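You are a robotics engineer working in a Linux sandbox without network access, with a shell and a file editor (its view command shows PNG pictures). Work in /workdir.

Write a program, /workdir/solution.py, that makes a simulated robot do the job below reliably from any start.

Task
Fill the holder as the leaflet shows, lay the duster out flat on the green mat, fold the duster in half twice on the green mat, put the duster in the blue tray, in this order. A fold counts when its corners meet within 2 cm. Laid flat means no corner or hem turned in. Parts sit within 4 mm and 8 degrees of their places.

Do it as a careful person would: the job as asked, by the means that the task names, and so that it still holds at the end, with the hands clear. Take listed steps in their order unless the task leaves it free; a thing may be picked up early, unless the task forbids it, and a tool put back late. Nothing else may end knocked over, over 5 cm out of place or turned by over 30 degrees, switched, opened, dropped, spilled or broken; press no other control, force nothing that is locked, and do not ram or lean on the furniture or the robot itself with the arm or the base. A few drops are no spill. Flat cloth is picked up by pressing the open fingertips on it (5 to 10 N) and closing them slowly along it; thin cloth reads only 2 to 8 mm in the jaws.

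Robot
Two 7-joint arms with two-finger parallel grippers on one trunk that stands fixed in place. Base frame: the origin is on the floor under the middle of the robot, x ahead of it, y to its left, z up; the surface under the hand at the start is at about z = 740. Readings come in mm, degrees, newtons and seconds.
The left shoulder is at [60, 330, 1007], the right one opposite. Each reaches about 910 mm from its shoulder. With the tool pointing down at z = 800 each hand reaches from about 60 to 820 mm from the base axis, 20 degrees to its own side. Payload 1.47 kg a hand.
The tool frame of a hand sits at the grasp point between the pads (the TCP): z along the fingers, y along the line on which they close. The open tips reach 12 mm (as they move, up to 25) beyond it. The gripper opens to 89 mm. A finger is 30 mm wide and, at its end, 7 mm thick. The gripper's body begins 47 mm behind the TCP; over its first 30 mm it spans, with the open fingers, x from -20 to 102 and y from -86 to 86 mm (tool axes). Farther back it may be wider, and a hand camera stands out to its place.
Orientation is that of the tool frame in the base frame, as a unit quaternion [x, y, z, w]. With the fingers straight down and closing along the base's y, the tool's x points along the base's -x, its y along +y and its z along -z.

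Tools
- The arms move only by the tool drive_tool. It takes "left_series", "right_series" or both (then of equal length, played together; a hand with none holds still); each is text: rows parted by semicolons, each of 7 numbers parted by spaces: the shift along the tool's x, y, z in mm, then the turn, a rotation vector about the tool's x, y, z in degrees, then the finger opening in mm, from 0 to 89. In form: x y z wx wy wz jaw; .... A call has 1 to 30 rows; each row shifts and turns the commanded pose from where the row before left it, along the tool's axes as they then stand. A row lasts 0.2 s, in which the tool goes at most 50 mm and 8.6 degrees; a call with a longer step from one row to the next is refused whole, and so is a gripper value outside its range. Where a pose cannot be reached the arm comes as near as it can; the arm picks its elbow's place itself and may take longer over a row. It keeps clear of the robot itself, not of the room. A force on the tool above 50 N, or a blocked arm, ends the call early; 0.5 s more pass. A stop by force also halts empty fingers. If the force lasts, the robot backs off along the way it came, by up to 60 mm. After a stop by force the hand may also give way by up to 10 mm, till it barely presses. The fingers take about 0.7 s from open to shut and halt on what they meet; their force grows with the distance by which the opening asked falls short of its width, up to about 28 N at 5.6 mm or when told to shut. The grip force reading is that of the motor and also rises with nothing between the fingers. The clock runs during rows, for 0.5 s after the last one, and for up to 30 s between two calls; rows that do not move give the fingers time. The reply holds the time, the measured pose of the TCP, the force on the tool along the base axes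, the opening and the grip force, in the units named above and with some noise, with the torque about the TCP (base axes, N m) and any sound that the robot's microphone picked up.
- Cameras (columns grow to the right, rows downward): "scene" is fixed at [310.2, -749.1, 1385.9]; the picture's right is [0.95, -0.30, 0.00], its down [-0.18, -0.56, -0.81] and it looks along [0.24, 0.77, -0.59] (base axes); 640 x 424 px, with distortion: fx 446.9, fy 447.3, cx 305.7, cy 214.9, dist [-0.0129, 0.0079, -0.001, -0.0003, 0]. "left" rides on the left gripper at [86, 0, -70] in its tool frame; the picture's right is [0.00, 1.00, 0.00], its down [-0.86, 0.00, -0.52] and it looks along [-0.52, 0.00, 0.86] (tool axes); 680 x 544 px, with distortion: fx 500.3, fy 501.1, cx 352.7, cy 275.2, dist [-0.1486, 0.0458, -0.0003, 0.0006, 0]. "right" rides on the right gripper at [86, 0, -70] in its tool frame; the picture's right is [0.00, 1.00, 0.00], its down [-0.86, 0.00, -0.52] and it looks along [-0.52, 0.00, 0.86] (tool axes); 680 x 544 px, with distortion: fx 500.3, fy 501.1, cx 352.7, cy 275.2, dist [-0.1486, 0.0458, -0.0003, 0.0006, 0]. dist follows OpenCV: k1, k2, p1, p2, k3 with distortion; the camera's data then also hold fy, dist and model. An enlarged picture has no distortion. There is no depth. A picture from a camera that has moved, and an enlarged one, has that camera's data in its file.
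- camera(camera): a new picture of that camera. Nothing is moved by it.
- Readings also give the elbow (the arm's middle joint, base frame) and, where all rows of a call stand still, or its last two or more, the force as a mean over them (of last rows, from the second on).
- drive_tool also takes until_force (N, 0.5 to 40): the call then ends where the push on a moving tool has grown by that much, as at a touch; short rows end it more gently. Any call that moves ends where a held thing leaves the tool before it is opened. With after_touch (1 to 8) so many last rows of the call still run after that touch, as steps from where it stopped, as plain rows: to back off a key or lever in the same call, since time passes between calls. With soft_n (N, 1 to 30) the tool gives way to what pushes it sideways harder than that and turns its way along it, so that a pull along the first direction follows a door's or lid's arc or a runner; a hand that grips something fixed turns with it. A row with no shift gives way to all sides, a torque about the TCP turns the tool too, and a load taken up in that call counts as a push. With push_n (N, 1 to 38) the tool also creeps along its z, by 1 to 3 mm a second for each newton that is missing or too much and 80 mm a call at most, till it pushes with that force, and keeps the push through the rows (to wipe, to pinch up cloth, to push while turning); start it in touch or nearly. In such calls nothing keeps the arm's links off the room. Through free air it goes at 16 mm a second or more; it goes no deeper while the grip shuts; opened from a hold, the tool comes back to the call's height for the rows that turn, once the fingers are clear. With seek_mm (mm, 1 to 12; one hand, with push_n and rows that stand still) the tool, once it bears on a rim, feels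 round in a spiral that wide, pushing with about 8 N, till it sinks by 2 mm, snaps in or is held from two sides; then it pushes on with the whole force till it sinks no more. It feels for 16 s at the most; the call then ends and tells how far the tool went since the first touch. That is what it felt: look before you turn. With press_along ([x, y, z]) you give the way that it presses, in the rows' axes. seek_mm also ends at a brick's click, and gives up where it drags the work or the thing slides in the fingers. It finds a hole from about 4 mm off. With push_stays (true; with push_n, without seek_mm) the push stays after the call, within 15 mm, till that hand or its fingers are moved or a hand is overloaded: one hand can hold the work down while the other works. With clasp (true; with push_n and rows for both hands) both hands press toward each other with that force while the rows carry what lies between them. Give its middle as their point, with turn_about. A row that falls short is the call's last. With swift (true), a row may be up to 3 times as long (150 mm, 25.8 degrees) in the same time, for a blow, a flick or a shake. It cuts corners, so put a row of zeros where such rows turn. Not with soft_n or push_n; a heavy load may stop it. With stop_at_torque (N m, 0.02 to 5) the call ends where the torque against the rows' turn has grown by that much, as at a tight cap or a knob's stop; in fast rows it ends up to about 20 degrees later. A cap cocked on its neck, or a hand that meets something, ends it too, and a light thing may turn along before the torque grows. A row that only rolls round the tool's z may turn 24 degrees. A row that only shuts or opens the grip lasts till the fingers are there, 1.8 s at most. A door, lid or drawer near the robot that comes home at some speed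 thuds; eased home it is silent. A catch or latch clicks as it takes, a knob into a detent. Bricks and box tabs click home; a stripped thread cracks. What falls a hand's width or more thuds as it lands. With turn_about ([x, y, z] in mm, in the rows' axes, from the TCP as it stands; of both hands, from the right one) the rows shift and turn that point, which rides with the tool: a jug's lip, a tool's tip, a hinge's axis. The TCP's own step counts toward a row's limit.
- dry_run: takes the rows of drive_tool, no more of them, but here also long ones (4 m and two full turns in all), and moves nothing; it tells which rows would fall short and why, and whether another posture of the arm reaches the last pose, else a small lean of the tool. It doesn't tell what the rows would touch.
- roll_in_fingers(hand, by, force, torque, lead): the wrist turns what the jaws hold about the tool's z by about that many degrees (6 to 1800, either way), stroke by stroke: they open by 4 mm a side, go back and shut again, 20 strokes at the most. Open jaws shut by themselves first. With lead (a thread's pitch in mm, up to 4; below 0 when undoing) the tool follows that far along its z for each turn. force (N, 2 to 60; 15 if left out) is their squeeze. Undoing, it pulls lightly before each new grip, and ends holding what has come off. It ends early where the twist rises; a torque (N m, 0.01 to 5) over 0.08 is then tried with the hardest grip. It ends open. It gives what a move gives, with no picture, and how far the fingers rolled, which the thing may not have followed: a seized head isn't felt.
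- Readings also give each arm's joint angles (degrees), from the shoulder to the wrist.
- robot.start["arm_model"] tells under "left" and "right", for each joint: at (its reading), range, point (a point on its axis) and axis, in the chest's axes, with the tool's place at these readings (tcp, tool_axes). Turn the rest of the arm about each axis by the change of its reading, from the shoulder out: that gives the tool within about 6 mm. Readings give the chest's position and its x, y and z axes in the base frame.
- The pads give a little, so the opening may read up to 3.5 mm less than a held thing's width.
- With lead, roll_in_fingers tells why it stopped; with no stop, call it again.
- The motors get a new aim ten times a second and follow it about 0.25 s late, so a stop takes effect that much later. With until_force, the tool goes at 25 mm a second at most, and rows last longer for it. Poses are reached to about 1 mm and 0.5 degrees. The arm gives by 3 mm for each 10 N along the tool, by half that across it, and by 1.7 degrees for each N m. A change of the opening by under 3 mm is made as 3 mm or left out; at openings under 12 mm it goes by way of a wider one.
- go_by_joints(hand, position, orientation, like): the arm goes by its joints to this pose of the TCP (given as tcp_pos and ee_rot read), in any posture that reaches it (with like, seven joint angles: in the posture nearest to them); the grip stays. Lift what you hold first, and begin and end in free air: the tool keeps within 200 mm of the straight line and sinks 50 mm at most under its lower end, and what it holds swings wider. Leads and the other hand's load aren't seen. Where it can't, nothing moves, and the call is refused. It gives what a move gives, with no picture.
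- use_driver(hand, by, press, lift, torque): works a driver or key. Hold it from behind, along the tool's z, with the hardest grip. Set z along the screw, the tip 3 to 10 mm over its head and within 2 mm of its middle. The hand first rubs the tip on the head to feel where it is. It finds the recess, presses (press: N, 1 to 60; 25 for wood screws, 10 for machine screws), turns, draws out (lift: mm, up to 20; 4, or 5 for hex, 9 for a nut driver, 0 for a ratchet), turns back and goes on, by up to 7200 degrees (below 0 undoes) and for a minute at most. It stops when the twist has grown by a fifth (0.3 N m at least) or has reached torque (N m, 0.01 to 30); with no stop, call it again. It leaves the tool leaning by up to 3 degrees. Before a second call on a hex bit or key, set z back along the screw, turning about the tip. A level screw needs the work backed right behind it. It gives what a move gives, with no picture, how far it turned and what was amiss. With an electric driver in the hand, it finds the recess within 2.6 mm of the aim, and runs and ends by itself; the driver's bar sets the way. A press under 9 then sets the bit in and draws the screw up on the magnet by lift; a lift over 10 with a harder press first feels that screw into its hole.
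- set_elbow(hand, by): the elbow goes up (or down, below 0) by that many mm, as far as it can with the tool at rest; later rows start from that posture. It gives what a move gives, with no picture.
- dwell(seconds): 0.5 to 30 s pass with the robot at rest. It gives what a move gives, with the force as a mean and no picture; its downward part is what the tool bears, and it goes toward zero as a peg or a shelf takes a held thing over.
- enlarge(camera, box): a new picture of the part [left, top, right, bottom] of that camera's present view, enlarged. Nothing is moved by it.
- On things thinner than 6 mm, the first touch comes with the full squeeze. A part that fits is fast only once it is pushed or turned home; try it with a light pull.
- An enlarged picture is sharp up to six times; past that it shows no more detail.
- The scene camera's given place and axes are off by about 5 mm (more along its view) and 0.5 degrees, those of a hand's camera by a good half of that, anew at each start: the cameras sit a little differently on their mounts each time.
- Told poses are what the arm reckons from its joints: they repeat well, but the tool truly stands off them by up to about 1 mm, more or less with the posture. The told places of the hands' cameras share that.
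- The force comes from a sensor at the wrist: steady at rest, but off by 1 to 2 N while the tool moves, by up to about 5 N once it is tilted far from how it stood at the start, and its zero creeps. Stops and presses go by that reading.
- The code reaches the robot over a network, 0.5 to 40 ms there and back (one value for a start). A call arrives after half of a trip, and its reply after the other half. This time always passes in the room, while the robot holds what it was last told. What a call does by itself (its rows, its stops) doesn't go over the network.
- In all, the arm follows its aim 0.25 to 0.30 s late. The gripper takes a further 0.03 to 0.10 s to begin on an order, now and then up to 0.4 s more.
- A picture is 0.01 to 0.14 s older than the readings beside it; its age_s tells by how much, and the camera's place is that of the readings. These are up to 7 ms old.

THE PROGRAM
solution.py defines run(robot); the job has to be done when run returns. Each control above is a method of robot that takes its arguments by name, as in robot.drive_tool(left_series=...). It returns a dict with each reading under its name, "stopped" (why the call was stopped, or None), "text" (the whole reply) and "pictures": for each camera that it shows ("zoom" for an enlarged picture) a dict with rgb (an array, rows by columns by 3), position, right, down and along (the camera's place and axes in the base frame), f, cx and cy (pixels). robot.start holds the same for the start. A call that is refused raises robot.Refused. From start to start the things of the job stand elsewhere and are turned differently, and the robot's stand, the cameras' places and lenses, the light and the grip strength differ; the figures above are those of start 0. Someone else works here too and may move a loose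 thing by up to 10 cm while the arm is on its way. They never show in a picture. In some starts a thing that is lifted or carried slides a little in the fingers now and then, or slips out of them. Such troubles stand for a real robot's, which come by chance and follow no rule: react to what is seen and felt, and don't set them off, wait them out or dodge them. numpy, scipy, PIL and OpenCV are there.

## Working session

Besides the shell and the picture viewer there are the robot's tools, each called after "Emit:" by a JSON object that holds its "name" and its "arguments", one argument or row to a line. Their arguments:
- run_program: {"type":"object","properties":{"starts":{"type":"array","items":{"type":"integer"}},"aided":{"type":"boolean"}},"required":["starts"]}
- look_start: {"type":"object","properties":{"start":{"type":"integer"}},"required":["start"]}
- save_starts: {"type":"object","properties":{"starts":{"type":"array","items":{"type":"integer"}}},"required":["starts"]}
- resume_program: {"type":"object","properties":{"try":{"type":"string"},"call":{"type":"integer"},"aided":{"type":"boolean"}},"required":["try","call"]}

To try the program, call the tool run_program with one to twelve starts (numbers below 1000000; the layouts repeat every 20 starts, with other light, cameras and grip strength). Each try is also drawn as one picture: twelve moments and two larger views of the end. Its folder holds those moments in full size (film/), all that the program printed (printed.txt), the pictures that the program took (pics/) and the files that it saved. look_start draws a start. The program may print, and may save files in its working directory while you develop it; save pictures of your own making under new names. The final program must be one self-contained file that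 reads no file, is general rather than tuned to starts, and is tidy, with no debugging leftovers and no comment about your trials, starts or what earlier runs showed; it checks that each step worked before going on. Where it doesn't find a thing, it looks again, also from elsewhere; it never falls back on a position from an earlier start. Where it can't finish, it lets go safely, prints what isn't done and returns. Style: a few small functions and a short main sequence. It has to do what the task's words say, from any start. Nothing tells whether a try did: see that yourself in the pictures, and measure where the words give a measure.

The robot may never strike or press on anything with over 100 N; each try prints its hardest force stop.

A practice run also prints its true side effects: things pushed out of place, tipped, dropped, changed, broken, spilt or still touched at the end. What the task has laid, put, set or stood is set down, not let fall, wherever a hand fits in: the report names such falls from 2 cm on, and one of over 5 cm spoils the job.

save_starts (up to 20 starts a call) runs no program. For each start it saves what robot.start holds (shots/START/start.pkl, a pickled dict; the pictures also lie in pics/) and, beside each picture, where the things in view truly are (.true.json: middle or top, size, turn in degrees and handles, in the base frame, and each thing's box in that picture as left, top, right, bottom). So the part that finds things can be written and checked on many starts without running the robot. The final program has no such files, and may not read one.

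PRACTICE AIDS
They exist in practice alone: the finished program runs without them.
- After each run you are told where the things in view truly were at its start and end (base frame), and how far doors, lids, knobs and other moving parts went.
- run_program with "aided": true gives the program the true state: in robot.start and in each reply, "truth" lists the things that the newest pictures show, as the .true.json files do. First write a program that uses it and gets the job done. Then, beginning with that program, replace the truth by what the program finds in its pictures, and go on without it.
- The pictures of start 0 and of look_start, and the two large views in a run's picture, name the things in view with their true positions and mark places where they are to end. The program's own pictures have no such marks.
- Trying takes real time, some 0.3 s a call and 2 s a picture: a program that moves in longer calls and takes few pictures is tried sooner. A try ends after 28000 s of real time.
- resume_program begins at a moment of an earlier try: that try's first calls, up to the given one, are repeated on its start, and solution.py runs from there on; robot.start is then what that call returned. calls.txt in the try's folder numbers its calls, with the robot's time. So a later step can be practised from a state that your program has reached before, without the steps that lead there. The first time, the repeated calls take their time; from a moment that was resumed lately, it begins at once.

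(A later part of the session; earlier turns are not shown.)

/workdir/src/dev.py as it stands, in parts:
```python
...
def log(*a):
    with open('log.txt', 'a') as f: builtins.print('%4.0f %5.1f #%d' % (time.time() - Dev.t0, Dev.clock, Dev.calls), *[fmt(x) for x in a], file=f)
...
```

```bash
cd /workdir; cat > f2.sh <<'E'
#!/bin/bash
cd /workdir; for d in runs/$1_*; do echo -n "${d#runs/}"; grep -E "SAY|Error|STOP|Unfin|ACT (fold_second|put)|SEEN" $d/log.txt | awk '/SEEN/{ if(a){ match($0,/dents [^ ]* edges [^ ]*/); print substr($0,RSTART,RLENGTH)}; a=0; next} /ACT/{a=1; if($5=="put_away")print "@  PUT"; next} {$1=$2=$3="";print}' | sed -E 's/ *SAY (pinch )?//; s/^\(([0-9]+ [0-9]+ )/@(\1/; s/STACK //; s/dents /d/; s/edges /e/; s/; the commanded.*//; s/stopped in row//' | cut -c1-100 | tr '\n' ' ' | tr '@' '\n'; echo; done
E
chmod +x f2.sh; ./f2.sh 075
```

```text
075_start160
(9 80 1) s [9,5] [-7,0] 275 r [13,-1] [-6,0] 240 r 6.10 l 5.70 g [13,-5] [2,-3] 224 d[6,18,3,12] e[166,152,141,140] u [-51,-33,-9,-19] v [-10,-16,-28,-17] z [0,1,5,9] gap 46/49 top 19 
(11 72 0) s [-3,-1] [2,-5] 276 r [-3,-1] [2,-4] 234 r 5.20 l 10.10 g [2,-3] [9,-8] 238 d[9,11,3,13] e[154,141,138,140] u [-21,-12,-5,-19] v [-7,-11,-21,-7] z [-3,0,2,7] gap 21/22 top 22 
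  PUT d[9,26,12,18] e[149,175,140,151] in 4 [3,10] u [-41,-34,-10,-23] v [-15,-21,-50,-42] z [27,29,4,9] gap 46/55 top 30 
  PUT d[10,26,13,20] e[144,179,140,158] in 1 [4,7] u [-38,-33,-8,-23] v [-11,-17,-55,-43] z [23,26,2,8] gap 53/59 top 31    Dev.t0 > Dev.limit: raise Unfinished('dev time')    
075_start162
(7 72 1) s [-1,3] [0,-3] 276 r [0,4] [-1,-2] 233 r 4.30 l 4.90 g [-1,2] [4,-6] 221 d[4,8,2,5] e[145,143,140,139] u [-9,-3,-2,-6] v [-3,-4,-11,0] z [4,4,4,12] gap 11/14 top 17 
  PUT d[10,6,4,6] e[144,137,139,140] in 10 [19,18] u [-12,-7,-5,-13] v [-7,-8,-13,-11] z [29,32,29,42] gap 9/15 top 43 
  PUT d[7,12,2,14] e[144,142,136,137] in 9 [24,9] u [-13,-8,-6,-11] v [-6,-9,-11,-5] z [15,18,13,20] gap 8/10 top 32 
(9 80 0) s [-5,-1] [14,1] 274 r [1,1] [18,-1] 245 r 3.20 l 11.60 g [1,-1] [24,-12] 248 d[10,38,13,11] e[166,167,147,138] u [-43,-33,-7,-40] v [-4,-16,-39,-31] z [9,12,0,3] gap 51/57 top 21 
075_start165
(9 72 0) s [2,6] [3,-2] 276 r [1,5] [4,-2] 239 r 4.00 l 6.80 g [4,2] [12,-7] 224 d[5,8,5,3] e[151,142,142,142] u [-10,-4,0,-14] v [-5,-9,-15,-5] z [0,5,5,6] gap 17/18 top 19 
  PUT d[3,9,5,6] e[147,139,141,142] in 0 [-2,18] u [-9,-3,0,-12] v [-8,-11,-14,-6] z [19,18,19,22] gap 15/16 top 25    STOP  2 (left hand): the held thing left the tool    STOP  2 (left hand): the held thing left the tool    STOP  2 (left hand): the held thing left the tool    Dev.t0 > Dev.limit: raise Unfinished('dev time')    
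075_start166   STOP  2 (left hand): the held thing left the tool 
(11 72 1) s [-1,-5] [0,2] 271 r [3,-7] [0,3] 235 r 4.10 l 11.20 g [12,-11] [13,-8] 221 d[7,40,20,4] e[171,175,151,139] 
(7 80 0) s [1,1] [2,0] 275 r [1,2] [3,0] 230 r 4.10 l 6.10 g [2,1] [3,0] 221 d[4,5,3,3] e[143,142,139,139] u [-9,1,-1,-5] v [-2,-6,-8,-10] z [0,0,6,15] gap 11/17 top 16 
  PUT d[4,5,4,7] e[143,143,140,137] in -16 [-7,-2] u [-4,2,0,-7] v [1,-3,-4,-4] z [2,2,9,18] gap 9/18 top 19 
075_start168   STOP  7 (left hand): the held thing left the tool    STOP  9 (left hand): the held thing left the tool    STOP  10 (left hand): the held thing left the tool 
(9 72 1) s [8,2] [-5,-1] 276 r [7,1] [-4,0] 237 r 4.40 l 8.00 g [16,-6] [-1,-2] 223 d[9,27,25,8] e[160,142,161,134]    Dev.t0 > Dev.limit: raise Unfinished('dev time')    
075_start170   STOP  2 (right hand): the held thing left the tool 
(11 72 0) s [1,-2] [10,14] 276 r [1,-2] [10,14] 231 l 3.90 r 9.40 g [2,-3] [10,14] 222 d[4,2,15,4] e[137,148,148,138] u [-19,0,0,-13] v [-1,-18,-14,-28] z [0,1,3,6] gap 28/30 top 25    Dev.t0 > Dev.limit: raise Unfinished('dev time')    
075_start171   STOP  6 (right hand): the held thing left the tool 
(11 80 1) s [-7,2] [6,2] 273 r [-5,4] [6,1] 230 r 4.00 l 12.00 l 12.00 l 12.00 g [-2,2] [12,-3] 217 d[4,6,12,2] e[141,225,143,205]    STOP  3 (right hand): the held thing left the tool    Dev.t0 > Dev.limit: raise Unfinished('dev time')    
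075_start173
(9 80 1) s [6,-1] [-1,1] 276 r [6,-1] [-1,1] 235 l 3.10 r 11.20 r 11.20 r 11.20 g [14,-7] [0,0] 222 d[4,8,10,2] e[143,224,142,200] 
(7 72 1) s [2,0] [5,10] 277 r [6,0] [6,10] 247 l 3.70 r 6.10 g [12,-7] [11,3] 246 d[4,5,6,6] e[140,141,152,140] u [-20,-4,-3,-19] v [-4,-13,-6,-2] z [0,3,6,11] gap 19/21 top 21 
  PUT    was not found")    was not found 
075_start174   STOP  2 (left hand): the held thing left the tool    STOP  2 (right hand): the held thing left the tool 
(7 80 0) s [9,4] [-2,1] 279 r [9,3] [-1,1] 233 r 4.00 l 5.90 g [15,-2] [9,-8] 218 d[5,12,6,4] e[152,145,140,140] u [-19,0,0,-12] v [-5,-10,-12,-1] z [0,2,3,1] gap 20/21 top 23 
  PUT d[2,9,5,7] e[148,139,139,142] in -1 [1,16] u [-13,1,1,-12] v [-4,-9,-15,-4] z [18,11,15,21] gap 17/18 top 32 
(9 72 0) s [2,1] [-3,4] 275 r [3,1] [-3,5] 242 l 4.00 r 6.80 g [2,1] [-2,4] 223 d[4,4,9,2] e[140,143,146,139] u [-11,-3,-3,-8] v [-7,-9,-11,-3] z [6,5,12,16] gap 10/14 top 18 
  PUT d[3,5,5,6] e[139,147,138,140] in -15 [-8,5] u [-7,-2,-2,-10] v [1,-2,-4,1] z [8,7,15,18] gap 10/14 top 20 
075_start175
(11 72 1) s [11,-2] [-5,2] 278 r [12,-2] [-1,1] 240 r 3.70 l 9.90 g [15,-3] [0,-1] 228 d[17,26,11,9] e[165,152,136,140] u [-31,-4,-6,-29] v [-40,-35,-28,-7] z [0,1,1,0] gap 37/40 top 34 2.50    STOP  2 (right hand): the held thing left the tool    STOP  17 (left hand): the held thing left the tool 
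(11 80 0) s [0,0] [3,0] 276 r [0,0] [3,2] 230 r 4.00 l 9.90 g [0,-1] [17,-10] 214 d[45,13,25,12] e[150,128,160,116]    Dev.t0 > Dev.limit: raise Unfinished('dev time')    
075_start177   STOP  10 (right hand): the held thing left the tool    STOP  12 (right hand): the held thing left the tool 
(7 80 0) s [-1,2] [8,1] 277 r [-1,1] [9,0] 236 r 4.20 l 11.00 g [0,2] [15,-3] 229 d[8,27,5,5] e[168,152,141,143] u [-29,-3,0,-37] v [-4,-25,-23,-2] z [0,2,4,0] gap 42/45 top 24 
(9 80 1) s [7,0] [-2,-2] 276 r [6,-1] [-2,-2] 231 r 4.90 l 6.80 g [8,-2] [-2,-1] 220 d[4,6,3,3] e[144,140,139,142] u [-13,1,1,-2] v [3,-5,-3,0] z [0,0,4,7] gap 17/17 top 21 
  PUT d[3,9,5,14] e[147,149,137,139] in -13 [1,6] u [-8,3,0,-7] v [4,-4,-10,-8] z [2,3,9,10] gap 17/19 top 23 
(7 80 1) s [-4,5] [14,-3] 276 r [-4,8] [14,-4] 230 r 4.60 l 9.50 l 10.30 l 10.30 g [6,-3] [14,-4] 219 d[8,6,5,2] e[132,219,139,220] 
(9 72 0) s [8,-1] [-4,-4] 277 r [8,-1] [-2,-3] 248 r 3.40 l 9.10 g [12,-4] [11,-14] 246    STOP  2 (left hand): the held thing left the tool d[2,11,13,9] e[141,248,141,214] 
075_start178   STOP  12 (right hand): the held thing left the tool    would not go into its hole")    bottle would not go into its hole 
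```

```bash
cd /workdir && wc -l src/*.py && cat build.sh && cat src/1_head.py src/2_vision.py
```

```text
   146 src/1_head.py
   292 src/2_vision.py
   206 src/3_arms.py
   374 src/4_holder.py
   724 src/5_cloth.py
    70 src/6_main.py
   162 src/dev.py
    38 src/e.py
    35 src/m.py
    45 src/p.py
    35 src/q.py
    55 src/q_turn.py
    55 src/r.py
    58 src/r_brush.py
    64 src/r_trail.py
    13 src/ridge_old.py
    31 src/s.py
    11 src/x.py
    31 src/y.py
  2445 total
#!/bin/bash
cd /workdir; cat src/[1-9]_*.py src/dev.py src/${1:-x}.py > solution.py && python3 -c "import solution" && date
"""Fill the wooden holder, then lay the duster flat, fold it twice and put it in the tray.

Lengths are in mm and angles in degrees, in the robot's base frame. A hand's pose is
(x, y, z, yaw, lean, roll), with the fingers straight down where lean and roll are 0.
"""
from collections import namedtuple
from contextlib import suppress
from copy import copy
from itertools import combinations, permutations, product

import cv2
import numpy as np
from scipy import ndimage
from scipy.optimize import least_squares
from scipy.spatial import cKDTree
from scipy.spatial.transform import Rotation

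UP = np.array([0.0, 0.0, 1.0])
SIDE = {"left": 1, "right": -1}
OPEN = 89
CAMERA = np.array([86.0, 0.0, -70.0])
PLUMB_LEAN = -31
TABLE_Z, MAT_Z, HOLDER_Z = 740.0, 742.0, 768.0
MAT_SIZE, TRAY_SIZE, HOLDER_SIZE = (340, 340), (190, 190), (232, 58)
HOLE_DEPTH, HOLE_PLAY = 19, 0.8

# A part is a stack of bands: (bottom, top, bottom radius, top radius, colour).
Part = namedtuple("Part", "name hole radius height grip_height key bands")
PARTS = (
    Part("spray bottle", -92, 17, 114, 67, 1,
         ((0, 20, 17, 17, "white"), (20, 68, 17, 17, "blue"), (68, 78, 17, 17, "white"),
          (78, 90, 17, 9, "white"), (90, 102, 9, 9, "black"), (102, 114, 6.5, 6.5, "white"))),
    Part("glue stick", -47, 11, 88, 74, 2,
         ((0, 12, 10.5, 10.5, "purple"), (12, 64, 11, 11, "white"), (64, 88, 10.7, 10.7, "purple"))),
    Part("grease pot", 3, 22, 48, 42, 1, ((0, 36, 22, 22, "cream"), (36, 48, 22.3, 22.3, "red"))),
    Part("oil bottle", 56, 14, 98, 48, 3,
         ((0, 23, 14, 14, "yellow"), (23, 54, 14, 14, "green"), (54, 58, 14, 14, "yellow"),
          (58, 68, 14, 7, "yellow"), (68, 76, 7.3, 7.3, "green"), (76, 98, 7.3, 2, "green"))),
    Part("nozzle tube", 97, 8, 64, 52, 0, ((0, 51, 8, 8, "yellow"), (51, 64, 8, 8, "black"))),
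)

Flat = namedtuple("Flat", "centre yaw size")
Stance = namedtuple("Stance", "foot axis")


class Unfinished(Exception):
    """A step could not be done."""


# ---------------------------------------------------------------- geometry

def unit(v):
    return v / np.maximum(np.linalg.norm(v, axis=-1, keepdims=True), 1e-9)


def length(v):
    return np.linalg.norm(v, axis=-1)


def wrap(angle):
    return (angle + 180) % 360 - 180


def heading(angle):
    angle = np.radians(angle)
    return np.stack([np.cos(angle), np.sin(angle), np.zeros_like(angle)], axis=-1)


def bearing(v):
    return np.degrees(np.arctan2(v[..., 1], v[..., 0]))


def at_height(point, z):
    return np.array([point[0], point[1], z], float)


def ramp(value, zero, one):
    return np.clip((value - zero) / (one - zero), 0, 1)


def cheapest(plans):
    return min(plans, key=lambda plan: plan[0])


def grid(centre, half, step):
    """Level square grid of points, indexed [x, y]."""
    ticks = np.arange(-half, half + step / 2, step)
    x, y = np.meshgrid(ticks, ticks, indexing="ij")
    return centre + np.stack([x, y, np.zeros_like(x)], axis=-1)


def corners_of(flat):
    signs = np.array([[1, 1], [-1, 1], [-1, -1], [1, -1]])
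    return flat.centre + (signs * flat.size / 2) @ heading([flat.yaw, flat.yaw + 90])


def outside(flat, points):
    """Level distance of points from a rectangle, below 0 inside it."""
    over = np.abs((points - flat.centre) @ heading([flat.yaw, flat.yaw + 90]).T) - np.divide(flat.size, 2)
    return length(np.maximum(over, 0)) + np.minimum(over.max(axis=-1), 0)


def ring(axis, count):
    """Unit vectors all round an axis."""
    u = unit(np.cross(axis, UP if abs(axis[2]) < 0.7 else [1.0, 0, 0]))
    return heading(np.arange(count) * 360 / count)[:, :2] @ [u, np.cross(axis, u)]


def tool_axes(pose):
    """Rotation matrix whose columns are the tool's axes."""
    yaw, lean, roll = pose[-3:]
    return Rotation.from_euler("ZYX", [yaw, -lean, roll], degrees=True).as_matrix() * [-1, 1, -1]


def pose_of(place, axes):
    yaw, pitch, roll = Rotation.from_matrix(axes * [-1, 1, -1]).as_euler("ZYX", degrees=True)
    return np.array([*place, yaw, -pitch, roll])


def pose_with(tool_point, place, yaw, lean=0, roll=0):
    """The pose that brings a point given in the tool frame to a place."""
    return np.array([*(place - tool_axes((yaw, lean, roll)) @ tool_point), yaw, lean, roll])


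def shifted(pose, shift):
    return np.array([*(pose[:3] + shift), *pose[3:]])


def tip_reach(jaw):
    """How far the fingertips stand beyond the TCP at an opening."""
    return np.sqrt(55 ** 2 - (jaw / 2 - 9) ** 2) - 30


def finger_boxes(jaw):
    """The fingers as boxes (x range, y range, z range) in the tool frame."""
    tip, inner = tip_reach(jaw), jaw / 2
    return [((-wide, wide), (side * inner, side * (inner + thick)), (tip - back, tip - front))
            for side in (1, -1)
            for wide, thick, front, back in ((15, 7, 0, 20), (15, 13, 20, 42), (13, 22, 42, 54), (13, 34, 54, 72))]


def box_points(box, step):
    ticks = [np.linspace(a, b, int(abs(b - a) / step) + 2) for a, b in box]
    return np.stack(np.meshgrid(*ticks), axis=-1).reshape(-1, 3)


# ---------------------------------------------------------------- pictures

def white_of(rgb):
    """The colour of the white table, taken round the green mat where a picture shows that."""
    red, green, blue = np.moveaxis(cv2.blur(rgb, (5, 5)).astype(float), -1, 0)
    pale = (green > 100) & (green < 250) & (red > 0.93 * green) & (blue > 0.68 * red) & (blue < 1.04 * red)
    mat = ndimage.minimum_filter((green > 1.15 * red) & (green > 1.1 * blue), 15)
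    for chosen in (pale & ndimage.maximum_filter(mat, 121), pale):
        if chosen.sum() > 500:
            dim = chosen & (red <= max(248, np.quantile(red[chosen], 0.1)))
            shares = [np.median(red[dim] / green[dim]), 1, np.quantile(blue[chosen] / green[chosen], 0.6)]
            return np.median(green[chosen]) * np.array(shares)
    return np.full(3, 170.0)


def balanced(rgb, white, burnt):
    """A picture divided by its white, with burnt-out channels made good from the others."""
    red, green, blue = np.moveaxis(rgb / white, -1, 0)
    green = green + burnt[..., 1] * np.maximum(blue - green, 0.7 * (green - blue))
    red = red + burnt[..., 0] * np.maximum(green + 0.25 * (green - blue) - red, 0)
    return cv2.GaussianBlur(np.dstack([red, green, blue]).astype(np.float32), (0, 0), 0.8)


def colour_maps(rgb, glare):
    """How well each pixel of a balanced picture matches each named colour, from 0 to 1."""
    hue, sat, val = np.moveaxis(cv2.cvtColor(rgb, cv2.COLOR_RGB2HSV), -1, 0)

    def near(middle, spread):
        return ramp(np.abs(wrap(hue - middle)), spread + 10, spread)

    timber = near(45, 13) * ramp(sat, 0.1, 0.16) * ramp(sat, 0.42, 0.32) * val
    brightest = np.maximum(cv2.dilate(np.maximum(timber, glare * val), np.ones((31, 31))), 0.4)
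    return {
        "white": ramp(sat, 0.32, 0.2) * ramp(val, 0.25, 0.45),
        "black": ramp(sat * val, 0.16, 0.07) * (0.3 * ramp(val, 1.1, 0.8) + 0.7 * ramp(val, 0.6, 0.3)),
        "cream": near(60, 30) * ramp(sat, 0.5, 0.38) * ramp(val, 0.15, 0.3),
        "red": near(0, 12) * ramp(sat, 0.15, 0.35),
        "yellow": near(46, 14) * ramp(sat, 0.33, 0.5),
        "green": near(135, 12) * ramp(sat, 0.38, 0.54),
        "mat": near(147, 18) * ramp(sat, 0.1, 0.22),
        "blue": near(216, 12) * ramp(sat, 0.1, 0.28) * ramp(val, 0.2, 0.45),
        "purple": near(259, 14) * ramp(sat, 0.2, 0.36),
        "wood": np.maximum(ramp(timber / brightest, 0.6, 0.9), 0.65 * glare),
    }


class Picture:
    """A hand camera's picture with its geometry, its colours and the part not hidden by the fingers."""

    def __init__(self, shot, white, pose, jaw):
        self.eye = np.array(shot["position"])
        self.axes = np.array([shot["right"], shot["down"], shot["along"]])
        self.focal = np.array([shot["f"], shot.get("fy", shot["f"])])
        self.middle = np.array([shot["cx"], shot["cy"]])
        self.dist = np.array(shot.get("dist", np.zeros(5)), float)
        burnt = ramp(cv2.blur(shot["rgb"].astype(np.float32), (3, 3)), 248, 253)
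        self.rgb = balanced(shot["rgb"], white, burnt)
        self.colours = colour_maps(self.rgb, burnt[..., 1])
        self.clear = np.ones(self.rgb.shape[:2], np.float32)
        for box in finger_boxes(jaw):
            corners = self.pixels(pose[:3] + box_points(box, 100) @ tool_axes(pose).T)
            hull = cv2.convexHull(corners.astype(np.int32))
            cv2.fillConvexPoly(self.clear, hull, 0)
            cv2.polylines(self.clear, [hull], True, 0, 24)

    def pixels(self, points):
        local = (points - self.eye) @ self.axes.T
        depth = np.maximum(local[..., 2], 1e-3)
        x, y = np.clip(local[..., 0] / depth, -2, 2), np.clip(local[..., 1] / depth, -2, 2)
        k1, k2, p1, p2, k3 = self.dist
        r2 = x * x + y * y
        gain = 1 + r2 * (k1 + r2 * (k2 + r2 * k3))
        bent = [x * gain + 2 * p1 * x * y + p2 * (r2 + 2 * x * x), y * gain + 2 * p2 * x * y + p1 * (r2 + 2 * y * y)]
        return np.stack(bent, axis=-1) * self.focal + self.middle

    def on_level(self, point, z):
        """Where the line of sight through a point meets the height z."""
        return self.eye + (point - self.eye) * (z - self.eye[2]) / (point[2] - self.eye[2])


def sample(image, pixels):
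    return ndimage.map_coordinates(image, [pixels[..., 1], pixels[..., 0]], order=1)


def colour_at(pictures, colour, points):
    """The mean match of a colour at points, and whether any picture shows them."""
    total, count = 0, 0
    for picture in pictures:
        pixels = picture.pixels(points)
        clear = sample(picture.clear, pixels)
        total, count = total + clear * sample(picture.colours[colour], pixels), count + clear
    return total / np.maximum(count, 1e-3), count > 0.5


def find_edges(picture, pixels, normals, colours, reach):
    """Along each outward normal, the offset at which its colour ends, and how clear that edge is."""
    offsets = np.arange(-reach - 3, reach + 3.1, 0.5)
    lines = pixels[:, None] + offsets[:, None] * normals[:, None]
    match = np.zeros(lines.shape[:2])
    for colour in set(colours):
        match[colours == colour] = sample(picture.colours[colour], lines[colours == colour])
    tone = np.sqrt(np.stack([sample(picture.rgb[..., k], lines) for k in range(3)], axis=-1) + 0.02)
    clear = sample(picture.clear, lines)
    ends = np.clip(match[:, :-12] - match[:, 12:], 0, 0.5) * 2 * clear[:, :-12] * clear[:, 12:]
    strength, offsets = ends * length(tone[:, 8:-4] - tone[:, 4:-8]), offsets[6:-6]
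    peak = offsets[np.argmax(strength * np.exp(-0.5 * (offsets / reach) ** 2), axis=1)]
    strength = strength * (np.abs(offsets - peak[:, None]) <= 1.5)
    weight = strength ** 3 + 1e-12
    return weight @ offsets / weight.sum(axis=1), ramp(strength.max(axis=1), 0.015, 0.06)


def fit_edges(pictures, outline, place, slack, reaches):
    """Fit a model's outline to colour edges; give its parameters and the share of edges that agree.

    outline(picture, parameters) gives model points, outward picture normals and inner colours;
    place(parameters, model points) gives base points; slack is each parameter's likely size.
    """
    parameters = np.zeros(len(slack))
    for reach in reaches:
        found = []
        for picture in pictures:
            points, normals, colours = outline(picture, parameters)
            placed = place(parameters, points)
            pixels = picture.pixels(placed)
            span = np.ceil(max(2, reach * picture.focal[0] / length(placed - picture.eye).mean()))
            offsets, weights = find_edges(picture, pixels, normals, colours, span)
            found.append((picture, points, normals, pixels + offsets[:, None] * normals, weights))
        weights = np.concatenate([entry[-1] for entry in found])

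        def misses(trial):
            return np.concatenate([((picture.pixels(place(trial, points)) - edges) * normals).sum(axis=1)
                                   for picture, points, normals, edges, _ in found])

        def residuals(trial):
            tolerance = max(0.7, span / 5)
            miss = misses(trial) / tolerance
            return np.r_[weights * tolerance * np.sign(miss) * np.sqrt(np.log1p(miss ** 2)), trial / slack]

        parameters = least_squares(residuals, parameters, x_scale=slack, max_nfev=15).x
    shown = sum(sample(picture.clear, edges).sum() for picture, _, _, edges, _ in found)
    return parameters, (weights * (np.abs(misses(parameters)) < 1.5)).sum() / max(shown, 40)


# ---------------------------------------------------------------- finding the rigid things

def find_flat(pictures, colour, size, centre, half, yaws, holes=(), rim=np.inf):
    """The rectangle of a size, with a rim of a colour, that fits best round a centre, and its score from 0 to 1."""
    step = 3
    pad = int((np.hypot(*size) / 2 + 30) / step)
    points = grid(centre, half + pad * step, step)
    match, seen = colour_at(pictures, colour, points)
    evidence = ((2 * match - 1) * seen).astype(np.float32)
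    patch = grid(np.zeros(3), pad * step, step)
    best = (None, -1)
    for yaw in yaws:
        gap = outside(Flat(np.zeros(3), yaw, size), patch)
        body, rest = (gap < 0) & (gap > -rim), (gap > 6) & (gap < 22)
        for along, radius in holes:
            hole = length(patch - along * heading(yaw)) < radius
            body, rest = body & ~hole, rest + 4 * hole
        kernel = (0.55 * body / body.sum() - 0.45 * rest / rest.sum()).astype(np.float32)
        score = cv2.filter2D(evidence, -1, kernel, borderType=cv2.BORDER_CONSTANT)[pad:-pad, pad:-pad]
        index = np.unravel_index(np.argmax(score), score.shape)
        if score[index] > best[1]:
            best = (Flat(points[pad:, pad:][index], yaw, size), score[index])
    return best


def fit_flat(pictures, colour, flat, holes=(), lift=0.2, reaches=(8, 4, 2)):
    """Refine a rectangle on its edges; give it and the share of edges that agree."""
    corners = corners_of(Flat(np.zeros(3), 0, flat.size))
    points, outward = [], []
    for a, b in zip(corners, np.roll(corners, -1, axis=0)):
        points.append(np.linspace(a, b, int(length(b - a) / 3))[1:-1])
        outward.append(np.tile(unit(np.cross(b - a, UP)), (len(points[-1]), 1)))
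    for along, radius in holes:
        outward.append(-ring(UP, 48))
        points.append([along, 0, 0] - radius * outward[-1])
    points, outward = np.vstack(points), np.vstack(outward)

    def place(change, model):
        turn = Rotation.from_euler("z", flat.yaw + change[3], degrees=True)
        return flat.centre + change[:3] + turn.apply(model)

    def outline(picture, change):
        normals = picture.pixels(place(change, points + outward)) - picture.pixels(place(change, points))
        return points, unit(normals), np.full(len(points), colour)

    change, share = fit_edges(pictures, outline, place, np.array([20, 20, lift, 10]), reaches)
    return Flat(flat.centre + change[:3], flat.yaw + change[3], flat.size), share


def holes_of(parts):
    return [(part.hole, part.radius + HOLE_PLAY) for part in parts]


def part_scores(pictures, part, feet, axis):
    """How well the pictures show the part with its foot at each of these places, from 0 to 1."""
    around = ring(axis, 12)
    top = part.bands[-1]
    faces = [band + (False,) for band in part.bands] + [(top[1], top[1], top[3], 0, top[4], False)]
    low, high, _, _, colour = part.bands[part.key]
    faces.append((low, high, part.radius + 6, part.radius + 6, colour, True))
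    hits, areas = {}, {}
    for low, high, wide, narrow, colour, beside in faces:
        points = np.vstack([axis * (low + t * (high - low)) + around * (wide + t * (narrow - wide))
                            for t in (0.3, 0.7)])
        normals = np.tile(around * (high - low) + axis * (wide - narrow), (2, 1)) * (wide + narrow) / 8
        for picture in pictures:
            placed = feet[:, None] + points
            pixels = picture.pixels(placed)
            area = (unit(picture.eye - placed) * normals).sum(axis=-1)
            match = sample(picture.colours[colour], pixels)
            if beside:
                area, match = 30.0 * (np.abs(area) < 0.2 * length(normals)), 1 - match
            area = np.maximum(area, 0) * sample(picture.clear, pixels)
            hits[colour, beside] = hits.get((colour, beside), 0) + (area * match).sum(axis=1)
            areas[colour, beside] = areas.get((colour, beside), 0) + area.sum(axis=1)
    doubt = {key: 0.0 if key == (part.bands[part.key][4], False) else 0.6 for key in hits}
    shares = [(hits[key] + 30 * doubt[key]) / (areas[key] + 30) for key in hits]
    return np.prod(shares, axis=0) ** (1 / len(shares))


def fit_part(pictures, part, stance, lift, tilt, reaches=(4, 2, 1)):
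    """Refine a stance on the outlines of the part's bands; give it and the share that agree."""
    around = ring(stance.axis, 48)
    pivot = stance.axis * part.grip_height

    def turn(change):
        return Rotation.from_rotvec(change[3:] @ around[[0, 12]], degrees=True)

    def place(change, model):
        return stance.foot + pivot + change[:3] + turn(change).apply(model - pivot)

    def outline(picture, change):
        level = (picture.eye - stance.foot) @ stance.axis
        points, normals, colours, nearer = [], [], [], []
        for low, high, wide, narrow, colour in sorted(part.bands, key=lambda band: abs(band[0] + band[1] - 2 * level)):
            rims = np.vstack([stance.axis * low + around * wide, stance.axis * high + around * narrow])
            pixels = picture.pixels(place(change, rims)).astype(np.float32)
            hull = cv2.convexHull(pixels, returnPoints=False).ravel()
            for a, b in zip(hull, np.roll(hull, -1)):
                run = pixels[b] - pixels[a]
                count = 1 + int(length(run) / 6)
                for t in (np.arange(count) + 0.5) / count:
                    if all(cv2.pointPolygonTest(other, tuple(pixels[a] + t * run), True) < -2 for other in nearer):
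                        points.append(rims[a] + t * (rims[b] - rims[a]))
                        normals.append([run[1], -run[0]])
                        colours.append(colour)
            nearer.append(pixels[hull])
        return np.array(points), unit(np.array(normals)), np.array(colours)

    change, share = fit_edges(pictures, outline, place, np.array([20, 20, lift, tilt, tilt]), reaches)
    return Stance(place(change, np.zeros(3)), turn(change).apply(stance.axis)), share


def find_part(pictures, part, spots, axes):
    """The stance that fits best with the part's middle over one of these spots, and its score."""
    low, high, _, _, colour = part.bands[part.key]
    spreads = []
    for picture in pictures:
        match = picture.colours[colour] * picture.clear
        wider = int(3.5 * part.radius * picture.focal[0] / (picture.eye[2] - TABLE_Z - part.height))
        spreads.append(cv2.dilate(cv2.morphologyEx(match, cv2.MORPH_TOPHAT, np.ones((wider, wider))), np.ones((25, 25))))
    leads = []
    for axis in axes:
        feet = spots + UP * rest_height(part, axis) - axis * part.height / 2
        marked = [sample(spread, picture.pixels(feet + axis * (low + high) / 2))
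                  for spread, picture in zip(spreads, pictures)]
        feet = feet[np.max(marked, axis=0) > 0.6]
        scores = part_scores(pictures, part, feet, axis) if len(feet) else np.zeros(1)
        for _ in range(3):
            if scores.max() > 0.35:
                leads.append((scores.max(), Stance(feet[np.argmax(scores)], axis)))
                scores[length(feet - leads[-1][1].foot) < 20] = 0
    best = (None, 0)
    for score, stance in sorted(leads, key=lambda lead: -lead[0])[:5]:
        tilt = 0.3 if abs(stance.axis[2]) > 0.7 else 5
        stances, shares = zip(*(fit_part([picture], part, stance, 0.2, tilt) for picture in pictures))
        weights = np.square(shares) + 1e-6
        score *= np.sqrt(np.average(shares, weights=weights))
        if score > best[1]:
            foot, axis = np.average(stances, axis=0, weights=weights)
            best = (Stance(foot, unit(axis)), score)
    return best


def rest_height(part, axis):
    """How high the middle of a part is over the surface that it rests on."""
    return abs(axis[2]) * part.height / 2 + length(axis[:2]) * part.radius
```

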